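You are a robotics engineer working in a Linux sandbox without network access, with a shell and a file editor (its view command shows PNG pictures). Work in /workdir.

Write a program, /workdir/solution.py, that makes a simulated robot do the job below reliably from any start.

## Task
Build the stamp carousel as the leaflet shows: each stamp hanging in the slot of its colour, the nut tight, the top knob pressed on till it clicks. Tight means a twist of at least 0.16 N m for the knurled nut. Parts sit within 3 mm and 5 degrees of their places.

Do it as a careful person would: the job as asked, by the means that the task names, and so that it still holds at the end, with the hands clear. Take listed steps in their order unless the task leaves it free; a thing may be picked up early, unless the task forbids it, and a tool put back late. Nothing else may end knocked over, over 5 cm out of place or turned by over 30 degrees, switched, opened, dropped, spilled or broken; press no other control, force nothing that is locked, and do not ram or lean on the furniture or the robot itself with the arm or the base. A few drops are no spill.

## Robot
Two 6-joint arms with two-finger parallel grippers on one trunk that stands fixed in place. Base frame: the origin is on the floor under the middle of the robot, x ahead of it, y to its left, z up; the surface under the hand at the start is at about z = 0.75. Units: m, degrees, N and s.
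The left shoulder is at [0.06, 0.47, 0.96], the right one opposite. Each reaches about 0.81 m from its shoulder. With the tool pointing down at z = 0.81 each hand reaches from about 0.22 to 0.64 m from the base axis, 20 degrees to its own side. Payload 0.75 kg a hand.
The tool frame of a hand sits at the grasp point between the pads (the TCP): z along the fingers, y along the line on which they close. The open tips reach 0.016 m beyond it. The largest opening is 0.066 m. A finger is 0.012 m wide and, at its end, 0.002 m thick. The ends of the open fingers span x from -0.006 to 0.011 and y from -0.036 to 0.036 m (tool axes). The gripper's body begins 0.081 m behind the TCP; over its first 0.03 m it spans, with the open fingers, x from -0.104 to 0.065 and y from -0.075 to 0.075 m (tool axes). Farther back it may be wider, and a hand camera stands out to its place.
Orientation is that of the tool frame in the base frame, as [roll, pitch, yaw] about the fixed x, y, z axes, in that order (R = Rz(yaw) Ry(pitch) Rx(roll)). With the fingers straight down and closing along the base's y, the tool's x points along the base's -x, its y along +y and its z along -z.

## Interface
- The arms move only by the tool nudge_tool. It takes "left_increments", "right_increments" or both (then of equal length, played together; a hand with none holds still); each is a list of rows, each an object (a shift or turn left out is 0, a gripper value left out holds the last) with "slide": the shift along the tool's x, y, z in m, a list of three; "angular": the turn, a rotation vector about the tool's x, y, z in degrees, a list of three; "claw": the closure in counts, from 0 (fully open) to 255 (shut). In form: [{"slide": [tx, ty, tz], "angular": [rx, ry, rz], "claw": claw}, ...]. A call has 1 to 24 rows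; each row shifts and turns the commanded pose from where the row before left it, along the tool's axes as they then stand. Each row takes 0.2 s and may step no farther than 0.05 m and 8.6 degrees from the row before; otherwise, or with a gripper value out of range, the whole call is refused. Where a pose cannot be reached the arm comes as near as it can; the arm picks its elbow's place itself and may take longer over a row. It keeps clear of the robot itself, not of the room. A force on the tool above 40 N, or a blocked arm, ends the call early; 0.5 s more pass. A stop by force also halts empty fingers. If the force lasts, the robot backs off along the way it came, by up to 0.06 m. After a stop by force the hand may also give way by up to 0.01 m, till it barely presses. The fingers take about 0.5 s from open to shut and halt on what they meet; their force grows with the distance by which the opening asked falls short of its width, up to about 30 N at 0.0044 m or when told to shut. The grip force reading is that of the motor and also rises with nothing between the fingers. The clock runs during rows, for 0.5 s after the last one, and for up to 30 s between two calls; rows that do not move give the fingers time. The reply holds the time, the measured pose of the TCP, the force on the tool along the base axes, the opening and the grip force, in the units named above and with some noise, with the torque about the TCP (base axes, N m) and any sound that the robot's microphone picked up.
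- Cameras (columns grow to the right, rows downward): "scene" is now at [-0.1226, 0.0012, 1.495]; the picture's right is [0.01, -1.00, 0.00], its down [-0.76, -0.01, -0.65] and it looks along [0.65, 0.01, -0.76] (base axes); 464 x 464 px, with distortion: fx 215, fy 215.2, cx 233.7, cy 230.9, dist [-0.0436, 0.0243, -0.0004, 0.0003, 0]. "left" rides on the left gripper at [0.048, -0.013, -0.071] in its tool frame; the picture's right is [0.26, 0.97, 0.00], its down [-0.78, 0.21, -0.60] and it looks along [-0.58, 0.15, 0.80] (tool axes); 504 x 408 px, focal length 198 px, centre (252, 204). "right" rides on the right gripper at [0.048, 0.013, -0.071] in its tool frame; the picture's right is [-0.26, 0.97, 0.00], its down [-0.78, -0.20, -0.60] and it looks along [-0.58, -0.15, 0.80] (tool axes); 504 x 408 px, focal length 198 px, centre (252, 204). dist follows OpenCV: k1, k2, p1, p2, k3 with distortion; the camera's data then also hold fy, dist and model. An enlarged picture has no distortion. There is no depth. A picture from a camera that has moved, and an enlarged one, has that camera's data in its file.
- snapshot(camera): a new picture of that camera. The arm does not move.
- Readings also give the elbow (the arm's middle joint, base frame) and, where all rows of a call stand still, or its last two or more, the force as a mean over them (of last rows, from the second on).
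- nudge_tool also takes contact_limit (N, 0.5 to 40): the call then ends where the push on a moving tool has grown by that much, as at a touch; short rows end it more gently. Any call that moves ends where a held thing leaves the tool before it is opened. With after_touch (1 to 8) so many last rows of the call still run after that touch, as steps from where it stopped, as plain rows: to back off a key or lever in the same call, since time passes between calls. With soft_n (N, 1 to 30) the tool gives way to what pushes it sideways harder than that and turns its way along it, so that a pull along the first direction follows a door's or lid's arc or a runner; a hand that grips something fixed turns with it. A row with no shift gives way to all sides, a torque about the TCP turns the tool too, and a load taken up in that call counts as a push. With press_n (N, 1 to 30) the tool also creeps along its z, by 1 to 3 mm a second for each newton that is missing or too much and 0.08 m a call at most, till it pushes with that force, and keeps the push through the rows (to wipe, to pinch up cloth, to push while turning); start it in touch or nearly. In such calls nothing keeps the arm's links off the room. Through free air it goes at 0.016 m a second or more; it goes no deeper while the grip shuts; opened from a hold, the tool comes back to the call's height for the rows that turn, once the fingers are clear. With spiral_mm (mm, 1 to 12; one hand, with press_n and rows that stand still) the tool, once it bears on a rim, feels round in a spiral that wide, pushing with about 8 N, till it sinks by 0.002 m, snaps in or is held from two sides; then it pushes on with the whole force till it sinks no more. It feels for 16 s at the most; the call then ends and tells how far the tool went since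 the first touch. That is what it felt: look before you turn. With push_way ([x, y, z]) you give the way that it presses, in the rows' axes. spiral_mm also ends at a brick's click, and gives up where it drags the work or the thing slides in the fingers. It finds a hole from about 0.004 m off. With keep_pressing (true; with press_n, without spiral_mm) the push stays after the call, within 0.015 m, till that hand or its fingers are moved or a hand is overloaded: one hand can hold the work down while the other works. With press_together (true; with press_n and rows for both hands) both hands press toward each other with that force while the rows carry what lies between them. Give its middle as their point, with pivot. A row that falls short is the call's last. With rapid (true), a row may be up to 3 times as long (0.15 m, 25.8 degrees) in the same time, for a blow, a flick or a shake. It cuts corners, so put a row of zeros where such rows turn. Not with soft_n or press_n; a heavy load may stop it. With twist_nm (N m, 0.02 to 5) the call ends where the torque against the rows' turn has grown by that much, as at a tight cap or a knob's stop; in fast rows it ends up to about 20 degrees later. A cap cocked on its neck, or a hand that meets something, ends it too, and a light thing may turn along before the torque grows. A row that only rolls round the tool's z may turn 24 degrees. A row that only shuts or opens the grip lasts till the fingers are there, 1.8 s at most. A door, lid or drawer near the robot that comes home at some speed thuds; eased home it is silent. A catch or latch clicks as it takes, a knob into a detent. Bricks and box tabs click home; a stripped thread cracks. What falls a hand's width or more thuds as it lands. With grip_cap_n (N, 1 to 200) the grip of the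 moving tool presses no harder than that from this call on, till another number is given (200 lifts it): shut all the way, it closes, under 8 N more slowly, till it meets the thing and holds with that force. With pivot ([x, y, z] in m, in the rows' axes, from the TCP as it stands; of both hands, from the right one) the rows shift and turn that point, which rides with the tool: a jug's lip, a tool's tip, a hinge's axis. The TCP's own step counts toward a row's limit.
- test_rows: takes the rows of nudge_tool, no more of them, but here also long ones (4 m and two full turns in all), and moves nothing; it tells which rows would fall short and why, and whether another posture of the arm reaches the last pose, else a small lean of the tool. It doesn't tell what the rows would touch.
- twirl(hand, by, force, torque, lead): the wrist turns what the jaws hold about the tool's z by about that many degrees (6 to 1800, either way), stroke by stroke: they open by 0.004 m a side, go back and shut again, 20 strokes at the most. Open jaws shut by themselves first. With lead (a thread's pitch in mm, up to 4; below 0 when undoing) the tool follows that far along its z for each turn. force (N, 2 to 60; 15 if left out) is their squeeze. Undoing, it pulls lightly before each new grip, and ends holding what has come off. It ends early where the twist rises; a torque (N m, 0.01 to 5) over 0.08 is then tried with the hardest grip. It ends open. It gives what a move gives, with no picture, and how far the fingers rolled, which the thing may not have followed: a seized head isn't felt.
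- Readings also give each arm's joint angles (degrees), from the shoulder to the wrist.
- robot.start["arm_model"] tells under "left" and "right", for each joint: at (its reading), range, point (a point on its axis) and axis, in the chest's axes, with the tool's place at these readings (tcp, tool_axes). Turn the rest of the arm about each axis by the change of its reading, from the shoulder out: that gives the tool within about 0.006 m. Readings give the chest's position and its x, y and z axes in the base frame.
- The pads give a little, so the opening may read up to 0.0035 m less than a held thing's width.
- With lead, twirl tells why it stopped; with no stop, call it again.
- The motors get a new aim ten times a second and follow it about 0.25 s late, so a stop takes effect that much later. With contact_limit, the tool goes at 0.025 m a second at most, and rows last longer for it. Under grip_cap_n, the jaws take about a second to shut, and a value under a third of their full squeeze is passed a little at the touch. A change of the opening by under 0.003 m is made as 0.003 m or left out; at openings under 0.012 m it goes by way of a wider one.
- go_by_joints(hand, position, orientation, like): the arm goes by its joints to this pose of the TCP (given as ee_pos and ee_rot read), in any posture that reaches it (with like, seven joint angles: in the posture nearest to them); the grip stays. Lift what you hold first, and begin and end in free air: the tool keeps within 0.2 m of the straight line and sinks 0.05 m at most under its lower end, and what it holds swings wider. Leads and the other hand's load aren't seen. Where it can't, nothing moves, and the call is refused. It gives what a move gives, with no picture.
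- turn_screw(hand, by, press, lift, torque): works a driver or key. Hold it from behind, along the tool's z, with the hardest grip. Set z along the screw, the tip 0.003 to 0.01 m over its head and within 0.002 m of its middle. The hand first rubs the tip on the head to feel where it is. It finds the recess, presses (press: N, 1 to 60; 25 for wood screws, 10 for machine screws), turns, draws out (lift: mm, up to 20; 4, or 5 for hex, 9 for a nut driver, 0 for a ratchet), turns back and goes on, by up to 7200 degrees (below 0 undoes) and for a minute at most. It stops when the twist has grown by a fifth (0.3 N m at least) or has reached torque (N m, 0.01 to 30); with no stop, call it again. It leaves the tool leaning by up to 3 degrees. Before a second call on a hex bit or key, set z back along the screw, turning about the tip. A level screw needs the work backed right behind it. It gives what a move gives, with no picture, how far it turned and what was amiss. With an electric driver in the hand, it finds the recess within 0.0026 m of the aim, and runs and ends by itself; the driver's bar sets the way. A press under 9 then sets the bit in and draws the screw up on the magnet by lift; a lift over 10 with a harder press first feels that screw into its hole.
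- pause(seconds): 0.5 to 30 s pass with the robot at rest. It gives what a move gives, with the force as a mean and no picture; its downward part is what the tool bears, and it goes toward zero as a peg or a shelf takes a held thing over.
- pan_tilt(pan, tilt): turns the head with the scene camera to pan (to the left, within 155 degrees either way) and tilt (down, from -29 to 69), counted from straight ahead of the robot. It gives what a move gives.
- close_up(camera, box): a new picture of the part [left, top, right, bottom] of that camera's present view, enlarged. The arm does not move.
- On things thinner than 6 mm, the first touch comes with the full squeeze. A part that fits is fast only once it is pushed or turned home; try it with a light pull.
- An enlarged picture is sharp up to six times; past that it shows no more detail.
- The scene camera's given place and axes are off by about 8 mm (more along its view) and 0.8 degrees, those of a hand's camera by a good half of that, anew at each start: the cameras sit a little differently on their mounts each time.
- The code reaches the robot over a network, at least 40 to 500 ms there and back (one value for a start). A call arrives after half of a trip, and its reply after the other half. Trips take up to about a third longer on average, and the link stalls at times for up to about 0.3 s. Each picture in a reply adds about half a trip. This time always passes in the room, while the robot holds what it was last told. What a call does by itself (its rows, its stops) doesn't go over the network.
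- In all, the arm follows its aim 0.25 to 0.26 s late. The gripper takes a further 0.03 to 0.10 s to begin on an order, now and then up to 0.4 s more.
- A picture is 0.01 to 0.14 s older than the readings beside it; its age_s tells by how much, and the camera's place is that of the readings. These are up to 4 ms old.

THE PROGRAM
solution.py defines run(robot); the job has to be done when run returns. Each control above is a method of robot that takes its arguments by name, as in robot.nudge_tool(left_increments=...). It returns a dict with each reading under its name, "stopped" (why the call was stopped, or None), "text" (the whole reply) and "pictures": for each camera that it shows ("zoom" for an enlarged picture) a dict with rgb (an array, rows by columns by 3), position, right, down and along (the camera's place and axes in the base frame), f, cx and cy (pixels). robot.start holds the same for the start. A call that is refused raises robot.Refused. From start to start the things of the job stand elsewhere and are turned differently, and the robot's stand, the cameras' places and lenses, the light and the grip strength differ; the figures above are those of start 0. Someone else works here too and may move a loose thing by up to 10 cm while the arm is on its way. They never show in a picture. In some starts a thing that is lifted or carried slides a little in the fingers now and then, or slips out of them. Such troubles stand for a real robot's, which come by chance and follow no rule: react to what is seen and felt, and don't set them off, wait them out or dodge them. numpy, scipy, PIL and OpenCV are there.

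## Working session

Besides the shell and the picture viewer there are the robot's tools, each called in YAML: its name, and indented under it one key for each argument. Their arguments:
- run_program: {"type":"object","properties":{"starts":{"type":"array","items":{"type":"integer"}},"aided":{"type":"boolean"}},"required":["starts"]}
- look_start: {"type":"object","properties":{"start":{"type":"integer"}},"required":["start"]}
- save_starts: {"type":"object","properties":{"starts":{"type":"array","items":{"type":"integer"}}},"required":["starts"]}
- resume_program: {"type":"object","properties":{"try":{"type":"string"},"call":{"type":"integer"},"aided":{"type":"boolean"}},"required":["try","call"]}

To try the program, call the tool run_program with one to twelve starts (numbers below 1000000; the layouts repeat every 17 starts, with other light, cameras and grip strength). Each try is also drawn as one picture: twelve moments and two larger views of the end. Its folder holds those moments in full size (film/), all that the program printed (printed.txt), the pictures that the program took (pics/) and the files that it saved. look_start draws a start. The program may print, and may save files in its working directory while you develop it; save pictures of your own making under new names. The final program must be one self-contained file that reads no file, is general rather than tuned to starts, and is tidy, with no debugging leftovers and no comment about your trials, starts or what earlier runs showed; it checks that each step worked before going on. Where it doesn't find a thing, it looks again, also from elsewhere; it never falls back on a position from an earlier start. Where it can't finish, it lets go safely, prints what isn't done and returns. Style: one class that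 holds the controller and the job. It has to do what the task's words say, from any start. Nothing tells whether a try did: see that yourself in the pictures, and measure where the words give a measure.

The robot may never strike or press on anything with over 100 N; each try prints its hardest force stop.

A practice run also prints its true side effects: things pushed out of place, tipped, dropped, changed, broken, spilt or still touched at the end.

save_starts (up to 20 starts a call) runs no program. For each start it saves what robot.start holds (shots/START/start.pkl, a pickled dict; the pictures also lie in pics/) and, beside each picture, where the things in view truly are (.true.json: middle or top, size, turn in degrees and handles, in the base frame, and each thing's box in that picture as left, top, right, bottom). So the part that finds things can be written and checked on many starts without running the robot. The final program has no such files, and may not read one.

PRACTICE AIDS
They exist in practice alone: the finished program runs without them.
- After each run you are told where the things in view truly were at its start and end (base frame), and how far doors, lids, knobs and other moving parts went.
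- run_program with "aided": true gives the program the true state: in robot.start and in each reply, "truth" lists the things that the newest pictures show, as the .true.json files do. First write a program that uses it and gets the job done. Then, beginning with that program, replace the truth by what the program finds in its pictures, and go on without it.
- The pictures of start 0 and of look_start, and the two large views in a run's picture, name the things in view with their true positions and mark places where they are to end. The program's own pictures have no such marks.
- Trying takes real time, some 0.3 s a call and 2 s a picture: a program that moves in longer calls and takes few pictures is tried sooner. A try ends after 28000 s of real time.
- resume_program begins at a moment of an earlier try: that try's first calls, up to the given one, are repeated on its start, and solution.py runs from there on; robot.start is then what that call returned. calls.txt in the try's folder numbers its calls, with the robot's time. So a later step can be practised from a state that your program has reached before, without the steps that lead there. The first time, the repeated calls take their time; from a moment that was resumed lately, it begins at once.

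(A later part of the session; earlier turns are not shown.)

```bash
cd /workdir; cat dev/src/30_vision* dev/src/40_calib*
```

```text
    # ------------------------------------------------------------------ pictures

    def make_view(self, eye, picture):
        view = Record(eye=eye, rgb=picture["rgb"], maps={}, f=picture["f"],
                      things=[Record(**vars(thing)) for thing in self.things.values()],
                      centre=np.array([picture["cx"], picture["cy"]]),
                      given=(np.array(picture["position"]),
                             self.frame([picture[key] for key in ("right", "down", "along")])))
        if eye is not self.head:
            rotation = view.given[1] @ eye.mount[1].T
            view.q = self.joints_at(eye, view.given[0] - rotation @ eye.mount[0], rotation, eye.q)
            view.width = eye.width
        self.place_camera(view)
        return view

    def place_camera(self, view):
        eye = view.eye
        if eye is self.head:
            view.tool, mount = (np.zeros(3), np.eye(3)), view.given
        else:
            view.tool, mount = self.tool(eye, view.q), eye.mount
        view.position = view.tool[0] + view.tool[1] @ (mount[0] + eye.errors[-6:-3])
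        view.rotation = view.tool[1] @ self.spin(eye.errors[-3:]) @ mount[1]

    @staticmethod
    def project(view, points):
        local = (points - view.position) @ view.rotation
        return view.centre + view.f * local[..., :2] / np.maximum(local[..., 2:], 1e-3)

    def look(self, eye, point=None, size=0.0):
        """A new picture; with points, enlarged so that it shows size metres around them."""
        if point is None:
            return self.make_view(eye, self.robot.snapshot(camera=eye.name)["pictures"][eye.name])
        whole = eye.lens
        if eye is not self.head:
            whole.q = eye.q
        self.place_camera(whole)
        extent = np.array(whole.rgb.shape[1::-1])
        around = size * np.vstack([np.eye(3), -np.eye(3)])
        corners = np.clip(self.project(whole, (np.reshape(point, (-1, 1, 3)) + around).reshape(-1, 3)), 0, extent)
        part = np.clip(np.max(np.ptp(corners, axis=0) / extent), 1 / 6, 1)
        middle = (corners.min(axis=0) + corners.max(axis=0)) / 2
        corner = np.clip(middle - part * extent / 2, 0, (1 - part) * extent)
        box = [int(round(value)) for value in np.r_[corner, corner + part * extent]]
        return self.make_view(eye, self.robot.close_up(camera=eye.name, box=box)["pictures"]["zoom"])

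    def layer(self, view, level):
        """The smoothed picture at 1 / 2**level of its size, and the size of its grain."""
        if not view.maps:
            self.studied.append(view)
            if len(self.studied) > 20:
                self.studied.pop(0).maps.clear()
        if ("layer", level) not in view.maps:
            image = view.rgb.astype(np.float32)
            if level:
                image = cv2.resize(image, None, fx=0.5 ** level, fy=0.5 ** level, interpolation=cv2.INTER_AREA)
            image = cv2.GaussianBlur(image, (0, 0), 0.7)
            grain = np.median(np.linalg.norm(image[::3, 2::3] - image[::3, :-2:3], axis=2)) / 2
            view.maps["layer", level] = image, 1.5 * grain + 0.5
        return view.maps["layer", level]

    def grain_map(self, view, level):
        """Strength and doubled direction of the picture's edges, as one complex number a pixel."""
        if ("edges", level) not in view.maps:
            image, grain = self.layer(view, level)
            slope = (cv2.Sobel(image, cv2.CV_32F, 1, 0) + 1j * cv2.Sobel(image, cv2.CV_32F, 0, 1)) / 8
            edges = (slope ** 2).sum(axis=2) / ((np.abs(slope) ** 2).sum(axis=2) + grain ** 2)
            edges[[0, -1]] = edges[:, [0, -1]] = 0
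            view.maps["edges", level] = edges.astype(np.complex64)
        return view.maps["edges", level]

    def colour_at(self, view, points, percentile=50):
        """The colour at these points, or None if too few of them are in sight."""
        seen = self.in_sight(view, points)
        if seen.sum() < 10:
            return None
        column, row = self.project(view, points[seen]).astype(int).T
        return np.percentile(view.rgb[row, column], percentile, axis=0) + 1

    def mottle(self, view, patches):
        """How much the colour varies within each patch of points, from 0 to 1."""
        pixels = self.project(view, patches).astype(np.float32) / 2 - 0.5
        colours = cv2.remap(self.layer(view, 1)[0], pixels, None, cv2.INTER_LINEAR, borderMode=cv2.BORDER_REPLICATE)
        spread = np.linalg.norm(colours.std(axis=1), axis=1)
        return spread / (spread + 10)

    @staticmethod
    def tint(colours):
        return (colours + 6) / (colours + 6).sum(axis=-1, keepdims=True)

    def paint(self, thing, count=24):
        """Points that show a thing's colour: on its top, or within that end if it is not upright."""
        radius, height = np.array(self.PAINT[thing.kind]) * MM
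        if thing.rotation[2, 2] < 0.7:
            radius, height = 0.7 * radius, height - 0.8 * radius
        angle = np.arange(count) * 2 * np.pi / count
        return thing.position + np.c_[radius * np.cos(angle), radius * np.sin(angle), [height] * count] @ thing.rotation.T

    # ------------------------------------------------------------------ outlines

    @staticmethod
    def circle(radius, height, spacing=1.2 * MM, centre=(0, 0), span=(0, 2 * np.pi)):
        count = int(np.clip(radius * (span[1] - span[0]) / spacing, 6, 90))
        angle = span[0] + (np.arange(count) + 0.5) * (span[1] - span[0]) / count
        cos, sin, zero = np.cos(angle), np.sin(angle), np.zeros(count)
        return (np.c_[centre[0] + radius * cos, centre[1] + radius * sin, zero + height],
                np.c_[-sin, cos, zero])

    def make_shape(self, kind):
        """A part's sections, the cylinders (radius, bottom, top) around its bodies and all of it, and its fixed edges."""
        bodies, rings = self.PARTS[kind]
        sections = [np.array([(0, body[0][1]), *body, (0, body[-1][1])]) * MM for body in bodies]
        bulk = solids = np.array([(section[:, 0].max(), section[0, 1], section[-1, 1]) for section in sections]).reshape(-1, 3)
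        curves = [self.circle(radius * MM, height * MM) for radius, height in rings]
        if kind in self.DISCS:
            disc, top = self.DISCS[kind], self.PLATE * MM
            rim, seat, slot = disc.rim * MM, disc.seat * MM, self.SLOT * MM
            along = np.linspace(seat + MM, rim - 4 * MM, 4)
            petal = [self.circle(rim, top, 5 * MM, span=(9 * MM / rim, np.pi / 3 - 9 * MM / rim)),
                     self.circle(disc.dot * MM, top, 2.5 * MM, (disc.ring * MM, 0)),
                     self.circle(slot, top, 2.5 * MM, (seat, 0), (np.pi / 2, 1.5 * np.pi))]
            petal += [(np.c_[along, [side] * 4, [top] * 4], np.tile([1.0, 0, 0], (4, 1))) for side in (-slot, slot)]
            bulk = np.vstack([solids, [rim, 0, top]])
            for k in range(6):
                turn = self.spin(UP * k * np.pi / 3).T
                curves += [(points @ turn, tangents @ turn) for points, tangents in petal]
        return Record(bodies=[self.make_body(section) for section in sections], solids=solids, bulk=bulk,
                      curves=[np.vstack(part) for part in zip(*curves, np.zeros((2, 0, 3)))],
                      radius=max([*bulk[:, 0], *(radius * MM for radius, _ in rings)]), height=solids[:, 2].max(initial=0))

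    def make_body(self, section):
        """The circles at the corners of a section, with the normals of the faces that meet there."""
        sides, circles = self.unit(np.diff(section, axis=0)), []
        for corner, before, after in zip(section[1:-1], sides, sides[1:]):
            points, tangents = self.circle(*corner, 1.5 * MM)
            normals = [self.cross(tangents, UP) * rise - UP * flare for flare, rise in (before, after)]
            circles.append((points, tangents, *normals, np.full(len(points), before @ after < np.cos(38 * DEG))))
        return Record(section=section, circles=[np.concatenate(part) for part in zip(*circles)])

    @staticmethod
    def behind(points, eye, solids):
        """Which of the points one of these cylinders hides from the eye."""
        ray = eye - points
        rise = np.where(np.abs(ray[:, 2]) < 1e-9, 1e-9, ray[:, 2])
        nearest = -(points[:, :2] * ray[:, :2]).sum(axis=1) / np.maximum((ray[:, :2] ** 2).sum(axis=1), 1e-12)
        hidden = np.zeros(len(points), bool)
        inset = 0.3 * MM
        for radius, bottom, top in solids:
            enter, leave = np.sort([(bottom + inset - points[:, 2]) / rise, (top - inset - points[:, 2]) / rise], axis=0)
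            enter, leave = np.maximum(enter, 0), np.minimum(leave, 1)
            closest = points[:, :2] + np.clip(nearest, enter, leave)[:, None] * ray[:, :2]
            hidden |= (enter < leave) & (np.linalg.norm(closest, axis=1) < radius - inset)
        return hidden

    def body_outline(self, body, eye):
        """Points and tangents of the edges and of the silhouette that an eye sees of a convex turned body."""
        points, tangents, below, above, sharp = body.circles
        below, above = (((eye - points) * normal).sum(axis=1) > 0 for normal in (below, above))
        seen = (below ^ above) | (below & sharp)
        curves, distance = [(points[seen], tangents[seen])], np.hypot(*eye[:2]) + 1e-9
        for (radius, height), (flare, rise) in zip(body.section[1:-2], np.diff(body.section[1:-1], axis=0)):
            cosine = (radius + flare * (eye[2] - height) / rise) / distance
            count = min(round(np.hypot(flare, rise) * distance / np.linalg.norm(eye) / (1.5 * MM)), 45)
            for side in (-1, 1) if count and abs(cosine) < 1 else ():
                angle = np.arctan2(eye[1], eye[0]) + side * np.arccos(cosine)
                outward = np.array([np.cos(angle), np.sin(angle), 0])
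                line, shares = outward * flare + UP * rise, (np.arange(count)[:, None] + 0.5) / count
                curves.append((outward * radius + UP * height + shares * line, np.tile(self.unit(line), (count, 1))))
        return [np.vstack(part) for part in zip(*curves)]

    def outline(self, shape, eye):
        """Points and tangents of the edges that an eye sees of a shape, all in the shape's axes."""
        curves = []
        for number, (points, tangents) in enumerate([self.body_outline(body, eye) for body in shape.bodies] + [shape.curves]):
            seen = ~self.behind(points, eye, [solid for other, solid in enumerate(shape.solids) if other != number])
            curves.append((points[seen], tangents[seen]))
        return [np.vstack(part) for part in zip(*curves)]

    def in_sight(self, view, points):
        """Which points lie in the picture and not behind the camera's own fingers."""
        pixels = self.project(view, points)
        seen = np.all((pixels > 3) & (pixels < np.array(view.rgb.shape[1::-1]) - 3), axis=1)
        seen &= (points - view.position) @ view.rotation[:, 2] > 0.02
        if view.eye is self.head:
            return seen
        eye = (view.position - view.tool[0]) @ view.tool[1]
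        ends = (points - view.tool[0]) @ view.tool[1]
        for side in (-1, 1):
            normals = self.FINGER[:, :3] * [1, side, 1]
            bounds = self.FINGER[:, 3] * MM + self.FINGER[:, 1] * view.width / 2
            room, speed = bounds - normals @ eye, (ends - eye) @ normals.T
            reach = room / np.where(np.abs(speed) < 1e-9, 1e-9, speed)
            enter = np.where(speed < 0, reach, 0).max(axis=1)
            leave = np.where(speed >= 0, reach, 1).min(axis=1)
            seen &= enter >= np.minimum(leave, 1)
        return seen

    def visible(self, view, thing, points):
        """Which points of the thing are in sight and behind no other part."""
        seen = self.in_sight(view, points)
        ray = self.middle(thing) - view.position
        for other in view.things:
            shape, lever = self.shapes[other.kind], self.middle(other) - view.position
            aside = np.linalg.norm(self.cross(lever, self.unit(ray)))
            reach = sum(np.hypot(each.radius, each.height / 2) for each in (shape, self.shapes[thing.kind]))
            if other.name != thing.name and other.place != "lost" and aside < reach:
                seen &= ~self.behind((points - other.position) @ other.rotation,
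                                     (view.position - other.position) @ other.rotation, shape.bulk)
        return seen

    def middle(self, thing):
        return thing.position + thing.rotation[:, 2] * self.shapes[thing.kind].height / 2

    def contour(self, view, thing):
        """The thing's visible edge points, and the direction in which each is measured."""
        points, tangents = self.outline(self.shapes[thing.kind], (view.position - thing.position) @ thing.rotation)
        points = thing.position + points @ thing.rotation.T
        across = self.unit(self.cross(points - view.position, tangents @ thing.rotation.T))
        return points, across

    def edges(self, view, thing, reach):
        """Finds the picture's edges within reach of the thing's outline.

        Returns how each moves with the thing's shift and turn, its offset, its strength and the pixel size.
        """
        points, across = self.contour(view, thing)
        seen = self.visible(view, thing, points)
        if seen.sum() < 8:
            return None
        points, across = points[seen], across[seen]
        normal = (across @ view.rotation)[:, :2]
        pixel = (points - view.position) @ view.rotation[:, 2] * np.linalg.norm(normal, axis=1) / view.f
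        normal = self.unit(normal)
        size = np.median(pixel)
        reach = max(reach, 1.6 * size)
        level = int(np.clip(np.log2(reach / size / 3), 0, 3))
        image, grain = self.layer(view, level)
        steps = np.linspace(-1.2, 1.2, 25) * reach
        spots = (self.project(view, points)[:, None] + steps[:, None] * (normal / pixel[:, None])[:, None]) / 2 ** level
        profile = sum(cv2.remap(image, (spots - 0.5 + side * normal[:, None, ::-1] * [1, -1]).astype(np.float32), None,
                                cv2.INTER_CUBIC, borderMode=cv2.BORDER_REPLICATE) for side in (-1, 0, 1)) / 3
        step = steps[1] - steps[0]
        slope = np.linalg.norm(profile[:, 2:] - profile[:, :-2], axis=2) * (pixel * 2 ** level / (2 * step))[:, None]
        before, peak, after = slope[:, :-2], slope[:, 1:-1], slope[:, 2:]
        merit = (peak >= before) * (peak > after) * peak / (peak + 3 * grain) * np.exp(-(steps[2:-2] / reach) ** 2)
        best = np.arange(len(points)), merit.argmax(axis=1)
        before, peak, after = before[best], peak[best], after[best]
        offset = steps[2:-2][best[1]] + step * np.clip((after - before) / (2 * (2 * peak - before - after) + 1e-9), -1, 1)
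        strength = (merit[best] > 0) * peak ** 2 / (peak ** 2 + grain ** 2)
        return np.c_[across, self.cross(points - thing.position, across)], offset, strength, size

    def fit(self, views, thing, shift=(3, 3, 0.5), turn=(0, 0, 0), reaches=(2.0, 1.2, 0.7, 0.6), axes=np.eye(3)):
        """A copy of the thing, moved onto its edges. It may shift and turn by about so many mm and degrees."""
        found = Record(**vars(thing))
        both = np.kron(np.eye(2), axes)
        prior = both / (np.r_[np.array(shift) * MM, np.array(turn) * DEG] + 1e-6) ** 2 @ both.T
        for reach in np.array(reaches) * MM:
            sightings = [self.edges(view, found, reach) for view in views]
            used = [view for view, edges in zip(views, sightings) if edges]
            sightings = [edges for edges in sightings if edges]
            if not sightings:
                found.quality = found.support = 0
                return found
            rows, offset, strength = (np.concatenate(part) for part in list(zip(*sightings))[:3])
            pixel = np.concatenate([np.full(len(edges[1]), edges[3]) for edges in sightings])
            moved = np.r_[found.position - thing.position, self.angle_of(found.rotation @ thing.rotation.T)]
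            scale, step = np.maximum(0.35 * reach, 0.5 * pixel), np.zeros(6)
            for _ in range(4):
                weight = strength / (1 + ((offset - rows @ step) / scale) ** 2) ** 2 / (3 * scale) ** 2
                step = np.linalg.solve((rows.T * weight) @ rows + prior, rows.T @ (weight * offset) - prior @ moved)
            found.position, found.rotation = found.position + step[:3], self.spin(step[3:]) @ found.rotation
        found.support = len(offset)
        found.quality = np.average([self.match(view, found) for view in used], weights=[len(edges[1]) for edges in sightings])
        return found

    def match(self, view, thing):
        return self.evidence(view, thing, np.zeros((1, 3)), 0.7 * MM, True)[0]

    def evidence(self, view, thing, shifts, step, masked=False):
        """How well the thing's outline matches the picture at each of these shifts, from -1 to 1."""
        points, across = self.contour(view, thing)
        pick = np.flatnonzero(self.visible(view, thing, points)) if masked else np.arange(len(points))
        if len(pick) < 8:
            return np.zeros(len(shifts))
        pick = pick[np.linspace(0, len(pick) - 1, min(len(pick), 110)).astype(int)]
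        normal = across[pick] @ view.rotation
        normal = normal[:, 0] - 1j * normal[:, 1]
        local = ((points[pick] - view.position) @ view.rotation).astype(np.float32)
        level = int(np.clip(np.log2(step * view.f / max(local[:, 2].mean(), 0.02)) + 0.2, 0, 3))
        edges = self.grain_map(view, level)
        moved = (shifts @ view.rotation).astype(np.float32)
        scale = np.float32(view.f / 2 ** level) / np.maximum(local[:, 2] + moved[:, 2:], np.float32(0.02))
        column, row = (np.clip((local[:, k] + moved[:, k:k + 1]) * scale + np.float32(view.centre[k] / 2 ** level),
                               0, edges.shape[1 - k] - 1).astype(np.int32) for k in (0, 1))
        pattern = ((normal / np.abs(normal)) ** 2 / len(pick)).astype(np.complex64)
        return (edges.ravel()[row * edges.shape[1] + column] @ pattern).real

    @staticmethod
    def grid(radius, step):
        line = np.arange(-round(radius / step), round(radius / step) + 1) * step
        return np.stack([*np.meshgrid(line, line, indexing="ij"), np.zeros((len(line),) * 2)], axis=-1)

    @staticmethod
    def make_thing(kind, position, name=None, place="desk", **more):
        return Record(kind=kind, name=name or kind, position=np.array(position, float), rotation=np.eye(3),
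                      quality=0, support=0, place=place, **more)

    @staticmethod
    def moved(thing, shift):
        return Record(**{**vars(thing), "position": thing.position + shift})

    def resting(self, kind, spot, level, lean=0.0, yaw=0.0, name=None):
        """A part on a surface, its middle above the spot and its top leaning by lean toward the bearing yaw."""
        thing = self.make_thing(kind, [0, 0, 0], name)
        thing.rotation = self.spin(UP * yaw) @ self.spin([0, lean, 0])
        lowest = min((body.section @ [-abs(np.sin(lean)), np.cos(lean)]).min() for body in self.shapes[kind].bodies)
        thing.position = np.r_[spot - self.middle(thing)[:2], level - lowest]
        return thing

    def sweep(self, views, model, low, high, count, step=1.5 * MM, taken=()):
        """The best places in a rectangle of the desk for a part that rests at the origin, away from the taken things."""
        shape = self.shapes[model.kind]
        distance = min(np.linalg.norm(view.position - np.r_[(low + high) / 2, self.DESK]) for view in views)
        patch = self.grid(min(0.09 * distance, np.max(high - low) / 2), step)
        pitch = len(patch) * step
        centres = [np.arange(low[k] + pitch / 2, high[k] + pitch / 2, pitch) for k in (0, 1)]
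        scores = np.zeros((len(centres[0]), len(centres[1]), *patch.shape[:2]), np.float32)
        for i, j in np.ndindex(*scores.shape[:2]):
            thing = self.moved(model, [centres[0][i], centres[1][j], 0])
            spots = self.middle(thing) + patch.reshape(-1, 3)
            total, seen = np.zeros(len(spots)), np.zeros(len(spots))
            for view in views:
                inside = self.in_sight(view, spots)
                if inside.any():
                    total[inside] += np.maximum(self.evidence(view, thing, patch.reshape(-1, 3)[inside], step), 0) ** 3
                    seen += inside
            scores[i, j] = np.cbrt(total / np.maximum(seen, 1)).reshape(patch.shape[:2])
        scores = scores.transpose(0, 2, 1, 3).reshape(len(centres[0]) * len(patch), -1)
        origin = np.array([centres[0][0], centres[1][0], 0]) + patch[0, 0]
        for other in taken:
            i, j = (self.middle(other) - origin)[:2] / step
            cv2.circle(scores, (int(j), int(i)), int((self.shapes[other.kind].radius + shape.radius / 2) / step), 0, -1)
        places = []
        for _ in range(count):
            i, j = np.unravel_index(scores.argmax(), scores.shape)
            places.append(self.moved(model, origin + [i * step, j * step, 0]))
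            places[-1].score = scores[i, j]
            cv2.circle(scores, (int(j), int(i)), int(min(shape.radius, 20 * MM) / step), 0, -1)
        return places

    def search(self, views, thing, radius, step=1.0 * MM, yaws=(0,)):
        """A copy of the thing at its best match within radius, turned by one of the yaws."""
        shifts = self.grid(radius, step).reshape(-1, 3)
        best = Record(score=-1)
        for yaw in yaws:
            trial = Record(**vars(thing))
            trial.rotation = self.spin(UP * yaw) @ thing.rotation
            scores = np.mean([self.evidence(view, trial, shifts, step, radius < 12 * MM) for view in views], axis=0)
            trial.position, trial.score = thing.position + shifts[scores.argmax()], scores.max()
            best = max(best, trial, key=lambda found: found.score)
        return best

    # ------------------------------------------------------------------ calibration

    def make_marks(self, views):
        """Landmarks: the top of each stamp and each dot of the discs, with the tint that these views show."""
        marks = []
        for thing in self.things.values():
            if thing.kind == "stamp":
                marks.append(self.make_thing("cap", thing.position + UP * self.shapes["stamp"].height, thing.name,
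                                             level=self.TRAY + 51 * MM, play=2.5 * MM))
            elif thing.kind in self.DISCS:
                marks += [self.make_thing("dot", self.slot_point(thing, slot, self.DISCS[thing.kind].ring), thing.name,
                                          level=self.TRAY + self.PLATE * MM, play=0.1 * MM) for slot in range(6)]
        for mark in marks:
            mark.view = self.seeing(views, mark)[0]
            mark.tint = self.tint(self.colour_at(mark.view, self.paint(mark)))
        return marks

    def sighting(self, view, mark, position, doubt):
        local = (position - view.position) @ view.rotation
        return Record(view=view, mark=mark, ray=self.unit(local), doubt=np.hypot(doubt, 0.2 * local[2] / view.f))

    def match_marks(self, view, marks, radius):
        """Where the view shows the marks: all shift alike within radius, each by its outline and its tint."""
        step, slack = 1.5 * MM, 7
        shifts = self.grid(radius, step)
        flat, image, maps = shifts.reshape(-1, 3), self.layer(view, 0)[0], []
        for mark in marks:
            pixels = self.project(view, self.paint(mark, 6) + flat[:, None]).astype(np.float32)
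            tints = self.tint(cv2.remap(image, pixels, None, cv2.INTER_NEAREST).mean(axis=1))
            alike = np.exp(-(np.linalg.norm(tints - mark.tint, axis=1) / 0.13) ** 2)
            maps.append((np.maximum(self.evidence(view, mark, flat, step), 0) * alike).reshape(shifts.shape[:2]))
        disc = cv2.getStructuringElement(cv2.MORPH_ELLIPSE, (2 * slack + 1,) * 2)
        total = sum(cv2.dilate(scores.astype(np.float32), disc) ** 2 for scores in maps)
        near = np.linalg.norm(shifts - flat[cv2.GaussianBlur(total, (0, 0), 3).argmax()], axis=2) <= (slack + 3) * step
        return [(mark, mark.position + shifts[near][scores[near].argmax()])
                for mark, scores in zip(marks, maps) if scores[near].max() > 0.3]

    def sight_marks(self, view, marks, radius=0):
        """The directions in which a view sees the marks, looked for within radius."""
        seen = [mark for mark, inside in zip(marks, self.in_sight(view, np.array([m.position for m in marks])))
                if inside and self.unit(view.position - mark.position)[2] > 0.25]
        guesses = self.match_marks(view, seen, radius) if radius and seen else [(mark, mark.position) for mark in seen]
        sightings = []
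        for mark, position in guesses:
            found = self.fit([view], self.make_thing(mark.kind, position, mark.name), (3, 3, 3),
                             reaches=(1.8, 1.0, 0.7) if radius else (1.0, 0.7))
            if found.quality > 0.5 and found.support > 0.75 * len(self.contour(view, found)[0]):
                sightings.append(self.sighting(view, mark, found.position, 0.15 * MM))
        return sightings

    def camera_motion(self, view):
        """How the camera shifts and turns with each of its eye's errors."""
        motion = np.kron(np.eye(2), view.tool[1])
        if view.eye is self.head:
            return motion
        arm = view.eye
        joints = self.jacobian(view.position, *self.chain(arm, view.q + self.bend(arm, view.q))[2:])
        return np.hstack([joints, (joints * self.load(arm, view.q))[:, [1, 2, 4]], motion])

    def adjust(self, sightings, marks, tolerances=(8, 4, 2, 1.5, 1.5)):
        """Finds the errors of the arms and cameras, and the marks' places, that explain the sightings."""
        eyes = self.arms + [self.head]
        columns, size = {}, 0
        for item, count in [(eye, len(eye.errors)) for eye in eyes] + [(mark, 3) for mark in marks]:
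            columns[id(item)], size = slice(size, size + count), size + count
        views = list({id(sighting.view): sighting.view for sighting in sightings}.values())
        spread = np.concatenate([eye.spread for eye in eyes] + [[1, 1, mark.play] for mark in marks])
        for tolerance in tolerances:
            motions = {id(view): self.camera_motion(view) for view in views}
            rows, misses = np.zeros((len(sightings), 3, size)), np.zeros((len(sightings), 3))
            for row, miss, sighting in zip(rows, misses, sightings):
                view, mark = sighting.view, sighting.mark
                ray, lever = view.rotation @ sighting.ray, mark.position - view.position
                across = (np.eye(3) - np.outer(ray, ray)) / sighting.doubt
                motion = motions[id(view)]
                miss[:] = across @ lever
                row[:, columns[id(mark)]] = across
                row[:, columns[id(view.eye)]] = -across @ (motion[:3] + self.cross(motion[3:].T, lever).T)
                sighting.miss = np.linalg.norm(miss) * sighting.doubt
            prior = np.concatenate([eye.errors for eye in eyes] + [[0, 0, m.position[2] - m.level] for m in marks])
            rows, step = rows.reshape(-1, size), np.zeros(size)
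            for stage in (4, 2, 1):
                left = np.linalg.norm(misses + (rows @ step).reshape(-1, 3), axis=1)
                weighted = rows.T * np.repeat(1 / (1 + (left / (stage * tolerance)) ** 2), 3)
                step = -np.linalg.solve(weighted @ rows + np.diag(spread ** -2), weighted @ misses.ravel() + prior / spread ** 2)
            for eye in eyes:
                eye.errors += step[columns[id(eye)]]
            for mark in marks:
                mark.position = mark.position + step[columns[id(mark)]]
            for view in views:
                self.place_camera(view)
```

```bash
cd /workdir; cat dev/src/50_survey*
```

```text
    # ------------------------------------------------------------------ finding the parts

    def overview(self, rows=(-0.45, -0.18, 0.09, 0.36, 0.6)):
        """Enlarged pictures of the desk from the scene camera, with the hands out of the way."""
        for arm in self.arms:
            self.park(arm)
        return [self.look(self.head, np.array([0.43, y, self.DESK + 0.03]), 0.17) for y in rows]

    def seeing(self, views, thing, count=8):
        """The sharpest of the views that have the thing's middle in sight."""
        middle = self.middle(thing)
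        return sorted((view for view in views if self.in_sight(view, middle[None])[0]),
                      key=lambda view: np.linalg.norm(middle - view.position) / view.f)[:count]

    def find_disc(self, views, kind, low, high):
        """The likeliest places of a disc in a rectangle of the desk, the best first."""
        discs = []
        for place in self.sweep(views, self.make_thing(kind + " rim", UP * self.TRAY), low, high, 2):
            near = self.seeing(views, place)
            if near:
                disc = self.search(near, self.make_thing(kind, place.position), 3 * MM, yaws=np.arange(0, 60, 2) * DEG)
                discs.append(self.fit(near, disc, (3, 3, 2), (0, 0, 3)))
        return sorted(discs, key=lambda disc: -disc.quality)

    def slot_point(self, disc, slot, radius):
        """The point on a disc's top that lies radius mm from its middle, on the line of this slot."""
        angle = slot * np.pi / 3
        return disc.position + disc.rotation @ np.array([radius * np.cos(angle), radius * np.sin(angle), self.PLATE]) * MM

    def viewpoint(self, arm, point, tilt=0, turn=0, distance=0.1, room=0.03):
        """A pose from which the hand's camera sees the point, clear of the parts and as close to the wish as can be."""
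        points, cylinders = self.carried(arm), self.obstacles()
        for ease in (1, 0.8, 0.6, 0.4, 0.2, 0):
            pose = self.within_reach(arm, self.pose(arm, point, self.bare(tilt * ease, distance), turn), 0)
            while self.clearance([pose], points, cylinders, self.RIM) < room:
                pose.point[2] += 0.01
                pose = self.within_reach(arm, pose, 0)
            if self.comfortable(arm, pose):
                break
        return pose

    def find_landmarks(self, views):
        """Finds the stamps, the discs and the foot in the scene camera's pictures."""
        low, high = np.array([0.18, -0.6]), np.array([0.7, 0.72])
        for number, stamp in enumerate(self.sweep(views, self.make_thing("stamp", UP * (self.TRAY - MM)), low, high, 12)):
            stamp.name = f"stamp {number}"
            self.things[stamp.name] = self.fit(self.seeing(views, stamp), stamp, (3, 3, 1))
        for kind in self.DISCS:
            self.things[kind] = self.find_disc(views, kind, low, high)[0]
        self.things["foot"] = self.sweep(views, self.make_thing("foot", UP * self.DESK), low, high, 1)[0]
        self.back = self.things["foot"].position[0] + 0.07

    def calibrate(self):
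        """Shows each hand's camera the landmarks with the wrist turned and tilted in many ways."""
        self.survey = self.overview()
        self.find_landmarks(self.survey)
        marks = self.make_marks(self.survey)
        sightings = [self.sighting(mark.view, mark, mark.position, MM) for mark in marks]
        tour = [(0, 0, 0.15), (15, 0, 0.11), (5, 35, 0.12), (0, 75, 0.12), (30, 35, 0.12), (38, 0, 0.12),
                (30, -35, 0.12), (0, -70, 0.12), (-12, 0, 0.12)]
        for arm in self.arms:
            spots = np.array(sorted((mark.position for mark in marks), key=lambda p: np.linalg.norm(p - arm.shoulder)))
            stops = [(spots[:12].mean(axis=0), *wish) for wish in tour]
            stops += [(spots[:2].mean(axis=0), 0, 0, 0.1), (spots[9:12].mean(axis=0), 30, 0, 0.09)]
            for number, (point, *wish) in enumerate(stops):
                self.travel(arm, self.viewpoint(arm, point, *wish, room=0.04), margin=0.03)
                self.survey.append(self.look(arm))
                sightings += self.sight_marks(self.survey[-1], marks, 0.04 if number else 0.08)
                self.adjust(sightings, marks, (8, 3))
                self.survey.append(self.look(arm, point, 0.1))
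            self.park(arm)
        for _ in range(3):
            for view in self.survey:
                self.place_camera(view)
            sightings = [found for view in self.survey for found in self.sight_marks(view, marks)]
            self.adjust(sightings, marks)
            self.level_marks(marks, sightings)
        self.check_calibration(sightings)
        self.name_parts(marks)

    def check_calibration(self, sightings):
        for eye in (*self.arms, self.head):
            if sum(sighting.view.eye is eye and sighting.miss < MM for sighting in sightings) < 15:
                raise RuntimeError(f"the {eye.name} camera does not see the landmarks where the others do")

    def level_marks(self, marks, sightings):
        """Ties each well seen stamp to the surface that it stands on."""
        for mark in marks:
            if mark.kind == "cap" and sum(sighting.mark is mark for sighting in sightings) > 5:
                base = mark.position[2] - 52 * MM
                level = min((self.DESK, self.TRAY), key=lambda z: abs(z - base))
                if abs(level - base) < 1.8 * MM:
                    mark.level, mark.play = level + 52 * MM, 0.15 * MM

    def shade(self, views, thing):
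        """The logarithm of a thing's colour against white, from the views with the least glare on it."""
        shades = []
        for view in views:
            colour = self.colour_at(view, self.paint(thing)[self.visible(view, thing, self.paint(thing))])
            if colour is not None and thing.kind == "stamp":
                label = np.vstack([self.circle(radius * MM, 52 * MM)[0] for radius in (2, 3, 4, 6)])
                white = self.colour_at(view, thing.position + label @ thing.rotation.T, 85)
                shades += [np.log((colour + 5) / (white + 5))] if white is not None else []
            elif colour is not None:
                shades.append(np.log((colour + 5) / self.WHITE))
        return np.percentile(shades, 25, axis=0) if shades else np.full(3, np.nan)

    def unlike(self, shades, names):
        """How far shades are from the colours of these names; a change of brightness counts less than one of hue."""
        gap = shades - np.log(np.array([self.COLOURS[name] for name in names]) / 100)
        return np.nan_to_num(np.linalg.norm(gap - 0.5 * gap.mean(axis=-1, keepdims=True), axis=-1), nan=0.6)

    def name_slots(self, views, disc):
        """Turns the disc by whole slots, so that its first slot is that of its first colour."""
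        model = self.DISCS[disc.kind]
        shades = np.array([self.shade(views, self.make_thing("dot", self.slot_point(disc, slot, model.ring), disc.name))
                           for slot in range(6)])
        seen, costs = ~np.isnan(shades[:, 0]), []
        if seen.sum() < 3:
            return
        for first in range(6):
            colours = np.roll(model.colours, first)[seen]
            light = np.median(shades[seen] - np.log([self.COLOURS[colour] for colour in colours]) + np.log(100), axis=0)
            costs.append(np.minimum(self.unlike(shades[seen] - light, colours), 0.6).sum() + 0.2 * (first > 0))
        disc.rotation = disc.rotation @ self.spin(UP * np.argmin(costs) * np.pi / 3)

    def name_parts(self, marks):
        """Gives the stamps and the slots their colours, and all landmarks their calibrated places."""
        caps, stamps = [mark for mark in marks if mark.kind == "cap"], []
        for cap in caps:
            stamps.append(self.things.pop(cap.name))
            stamps[-1].position = cap.position - UP * self.shapes["stamp"].height
        for view in self.survey:
            view.things = stamps
        colours = [colour for model in self.DISCS.values() for colour in model.colours]
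        shades = np.array([self.shade([view for view in self.seeing(self.survey, stamp, 18)
                                       if self.match(view, stamp) > 0.3], stamp) for stamp in stamps])
        for row, column in zip(*linear_sum_assignment(self.unlike(shades[:, None], colours) ** 2)):
            stamps[row].name = colours[column]
            self.things[colours[column]] = stamps[row]
        scene = [view for view in self.survey if view.eye is self.head]
        for name in (*self.DISCS, "foot"):
            thing = self.things[name]
            thing.position[2] = self.TRAY if name in self.DISCS else self.DESK
            thing = self.search(self.seeing(scene, thing), thing, 0.04)
            views = self.seeing(self.survey, thing)
            self.things[name] = self.fit(views, thing, (2, 2, 0.2), (0, 0, 3 * (name in self.DISCS)))
            if name in self.DISCS:
                self.name_slots(views, self.things[name])

    def kind_of(self, name):
        return name if name in self.PARTS else "stamp"

    def stances(self, name, spot, level, leans, step):
        """The part resting at a spot with each of these leans, toward bearings that are step degrees apart."""
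        return [self.resting(self.kind_of(name), spot, level, lean * DEG, yaw * DEG, name)
                for lean in leans for yaw in (range(0, 360, step) if lean % 180 else [0])]

    def mismatch(self, views, thing):
        """What a wrong colour takes off the quality of a thing's fit."""
        return 0.3 * self.unlike(self.shade(views, thing), [thing.name])[0] if thing.name in self.COLOURS else 0

    def candidates(self, views, name, low, high, leans=(0,)):
        """Where in a rectangle of the desk the views show this part, the likeliest place first."""
        if name in self.DISCS:
            places = self.find_disc(views, name, low, high)
        else:
            others = [thing for thing in self.things.values() if thing.name != name and thing.place != "lost"]
            levels = [(self.DESK + self.TRAY) / 2] if any(leans) else [self.DESK, self.TRAY]
            step = 15 if self.shapes[self.kind_of(name)].height > 0.03 else 60
            places = [place for level in levels for model in self.stances(name, (0, 0), level, leans, step)
                      for place in self.sweep(views, model, low, high, 16, 2 * MM, others)]
            places.sort(key=lambda place: self.mismatch(self.seeing(views, place, 3), place) - place.score)
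            places = [self.fit(self.seeing(views, place), place, (2, 2, 0.3 + 2 * any(leans)), [6 * any(leans)] * 3)
                      for place in places[:16]]
        merits = [place.quality - self.mismatch(self.seeing(views, place), place) for place in places]
        ranked = []
        for index in np.argsort(merits)[::-1]:
            middle = self.middle(places[index])
            if merits[index] > 0.15 and all(np.linalg.norm(middle - self.middle(other)) > 0.015 for other in ranked):
                ranked.append(places[index])
        return ranked

    def close_look(self, eye, thing, spare=8 * MM):
        return self.look(eye, thing.position + self.skin(thing.kind) @ thing.rotation.T, spare)

    def yaws(self, thing):
        return np.arange(-30, 30, 2) * DEG if thing.kind in self.DISCS else (0,)

    def confirm(self, views, thing, radius=7 * MM, tilt=0.0):
        """The thing as the views show it close to where it is expected, or None."""
        guess = self.search(views, thing, radius, yaws=self.yaws(thing))
        found = self.fit(views, guess, (3, 3, 1), (tilt, tilt, 3 if thing.kind in self.DISCS else tilt))
        return found if found.quality > 0.45 else None

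    def nearer(self, point):
        return min(self.arms, key=lambda arm: np.linalg.norm(point - arm.shoulder))

    def explained(self, views, thing):
        """How many more of the thing's edge points lie right on an edge of the pictures than chance would put there."""
        sightings = filter(None, (self.edges(view, thing, 0.6 * MM) for view in views))
        return sum((strength * np.exp(-(offset / (0.25 * MM)) ** 2) - 0.3).sum() for _, offset, strength, _ in sightings)

    def likeliest(self, views, fits):
        """The first of the fits, unless another one explains the pictures clearly better."""
        scores = [self.explained(views, fit) for fit in fits]
        return fits[np.argmax(scores) if max(scores) > 1.15 * scores[0] + 4 else 0]

    def recognise(self, views, guess):
        """The part as it stands, leans or lies near the guess."""
        def best_of(trials):
            fits = [self.fit(views, trial, (3, 3, 3), (8, 8, 8), (3, 2, 1.2, 0.7, 0.6)) for trial in trials]
            return max(map(self.better_end_up, fits),
                       key=lambda fit: self.explained(views, fit) * (1 + 0.05 * self.is_upright(fit)))

        level, leans = (self.DESK + self.TRAY) / 2, (0, *self.FALLEN.get(guess.kind, ()))
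        stances = [guess] + self.stances(guess.name, self.middle(guess)[:2], level, leans, 30)
        stances = [self.search(views, stance, 0.012, 1.5 * MM) for stance in stances]
        found = best_of(sorted(stances, key=lambda stance: -stance.score)[:16])
        if guess.kind in ("nut", "knob") or found.quality < 0.65:
            middle = self.middle(found)
            stances = self.stances(guess.name, middle[:2], level, range(0, 181, 20), 20)
            found = best_of([found] + [self.moved(stance, middle - self.middle(stance)) for stance in stances])
        found = best_of([found])
        if self.is_upright(found):
            found.rotation = np.eye(3)
            found = self.fit(views, found, (2, 2, 2))
        return found

    def better_end_up(self, thing):
        """Counts the upper end as the top of a part whose two ends are alike."""
        if thing.kind in self.REVERSIBLE and thing.rotation[2, 2] < 0:
            thing.position = 2 * self.middle(thing) - thing.position
            thing.rotation = thing.rotation * [1, -1, -1]
        return thing

    def inspect(self, guess):
        """Looks at a place from two sides. Returns the part as it is there, or None."""
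        arm, views = self.nearer(guess.position), []
        self.open_to(arm, self.OPENING)
        for turn, tilt in ((40, 0), (-20, 15)):
            self.travel(arm, self.viewpoint(arm, self.middle(guess), tilt, turn, 0.09))
            views.append(self.close_look(arm, guess, 0.016))
        found = self.confirm(views, guess, tilt=3) if guess.kind in self.DISCS else self.recognise(views, guess)
        if found is None or found.quality - self.mismatch(views, found) < 0.45:
            return None
        if guess.kind in self.DISCS:
            self.name_slots(views, found)
        found.place = "desk"
        return found

    @staticmethod
    def is_upright(thing):
        return thing.rotation[2, 2] > np.cos(8 * DEG)

    def scan(self, low, high):
        """Pictures of a rectangle of the desk, from the scene camera and then from the nearer hand."""
        for arm in self.arms:
            self.park(arm)
        counts = np.ceil((high - low) / 0.2).astype(int)
        spots = [np.r_[low + (np.array(cell) + 0.5) * (high - low) / counts, self.TRAY + 0.01] for cell in np.ndindex(*counts)]
        views = [self.look(self.head, spot, 0.11) for spot in spots]
        for spot in sorted(spots, key=lambda spot: spot[1]):
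            arm = self.nearer(spot)
            self.travel(arm, self.viewpoint(arm, spot, 0, 0, 0.16), margin=0.03)
            views.append(self.look(arm, spot, 0.11))
        return views

    def find(self, name):
        """Looks for a lost part where it last was, then around there, then all over the desk."""
        last, foot = self.things[name], self.things["foot"].position
        front, back = np.array([foot[0] - 0.26, -0.7]), np.array([foot[0] + 0.24, 0.7])
        found = self.inspect(last) if last.position[2] < self.ABOVE_PARTS - 0.02 else None
        for reach in (0.15, 0.4):
            if found:
                break
            low, high = np.maximum(last.position[:2] - reach, front), np.minimum(last.position[:2] + reach, back)
            views = self.scan(low, high)
            for leans in filter(None, [(0,), self.FALLEN.get(last.kind)]):
                if not found:
                    found = next(filter(None, map(self.inspect, self.candidates(views, name, low, high, leans)[:3])), None)
        if not found:
            raise RuntimeError(f"the {name} is nowhere to be seen")
        self.things[name] = found

    def find_small_parts(self):
        """Looks for the sleeves, the washer, the nut and the knob around the stamps."""
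        stamps = np.array([thing.position[:2] for thing in self.things.values() if thing.kind == "stamp"])
        self.stock = np.r_[stamps.mean(axis=0), self.TRAY]
        views = [view for view in self.survey if view.eye is self.head]
        views += [view for view in self.survey if view.eye is self.right][::4]
        for name in ("long sleeve", "short sleeve", "washer", "nut", "knob"):
            places = self.candidates(views, name, stamps.min(axis=0) - [0.12, 0.24], stamps.max(axis=0) + 0.1)
            found = next(filter(None, map(self.inspect, places[:3])), None)
            self.things[name] = found or self.make_thing(name, self.stock, place="lost")
```

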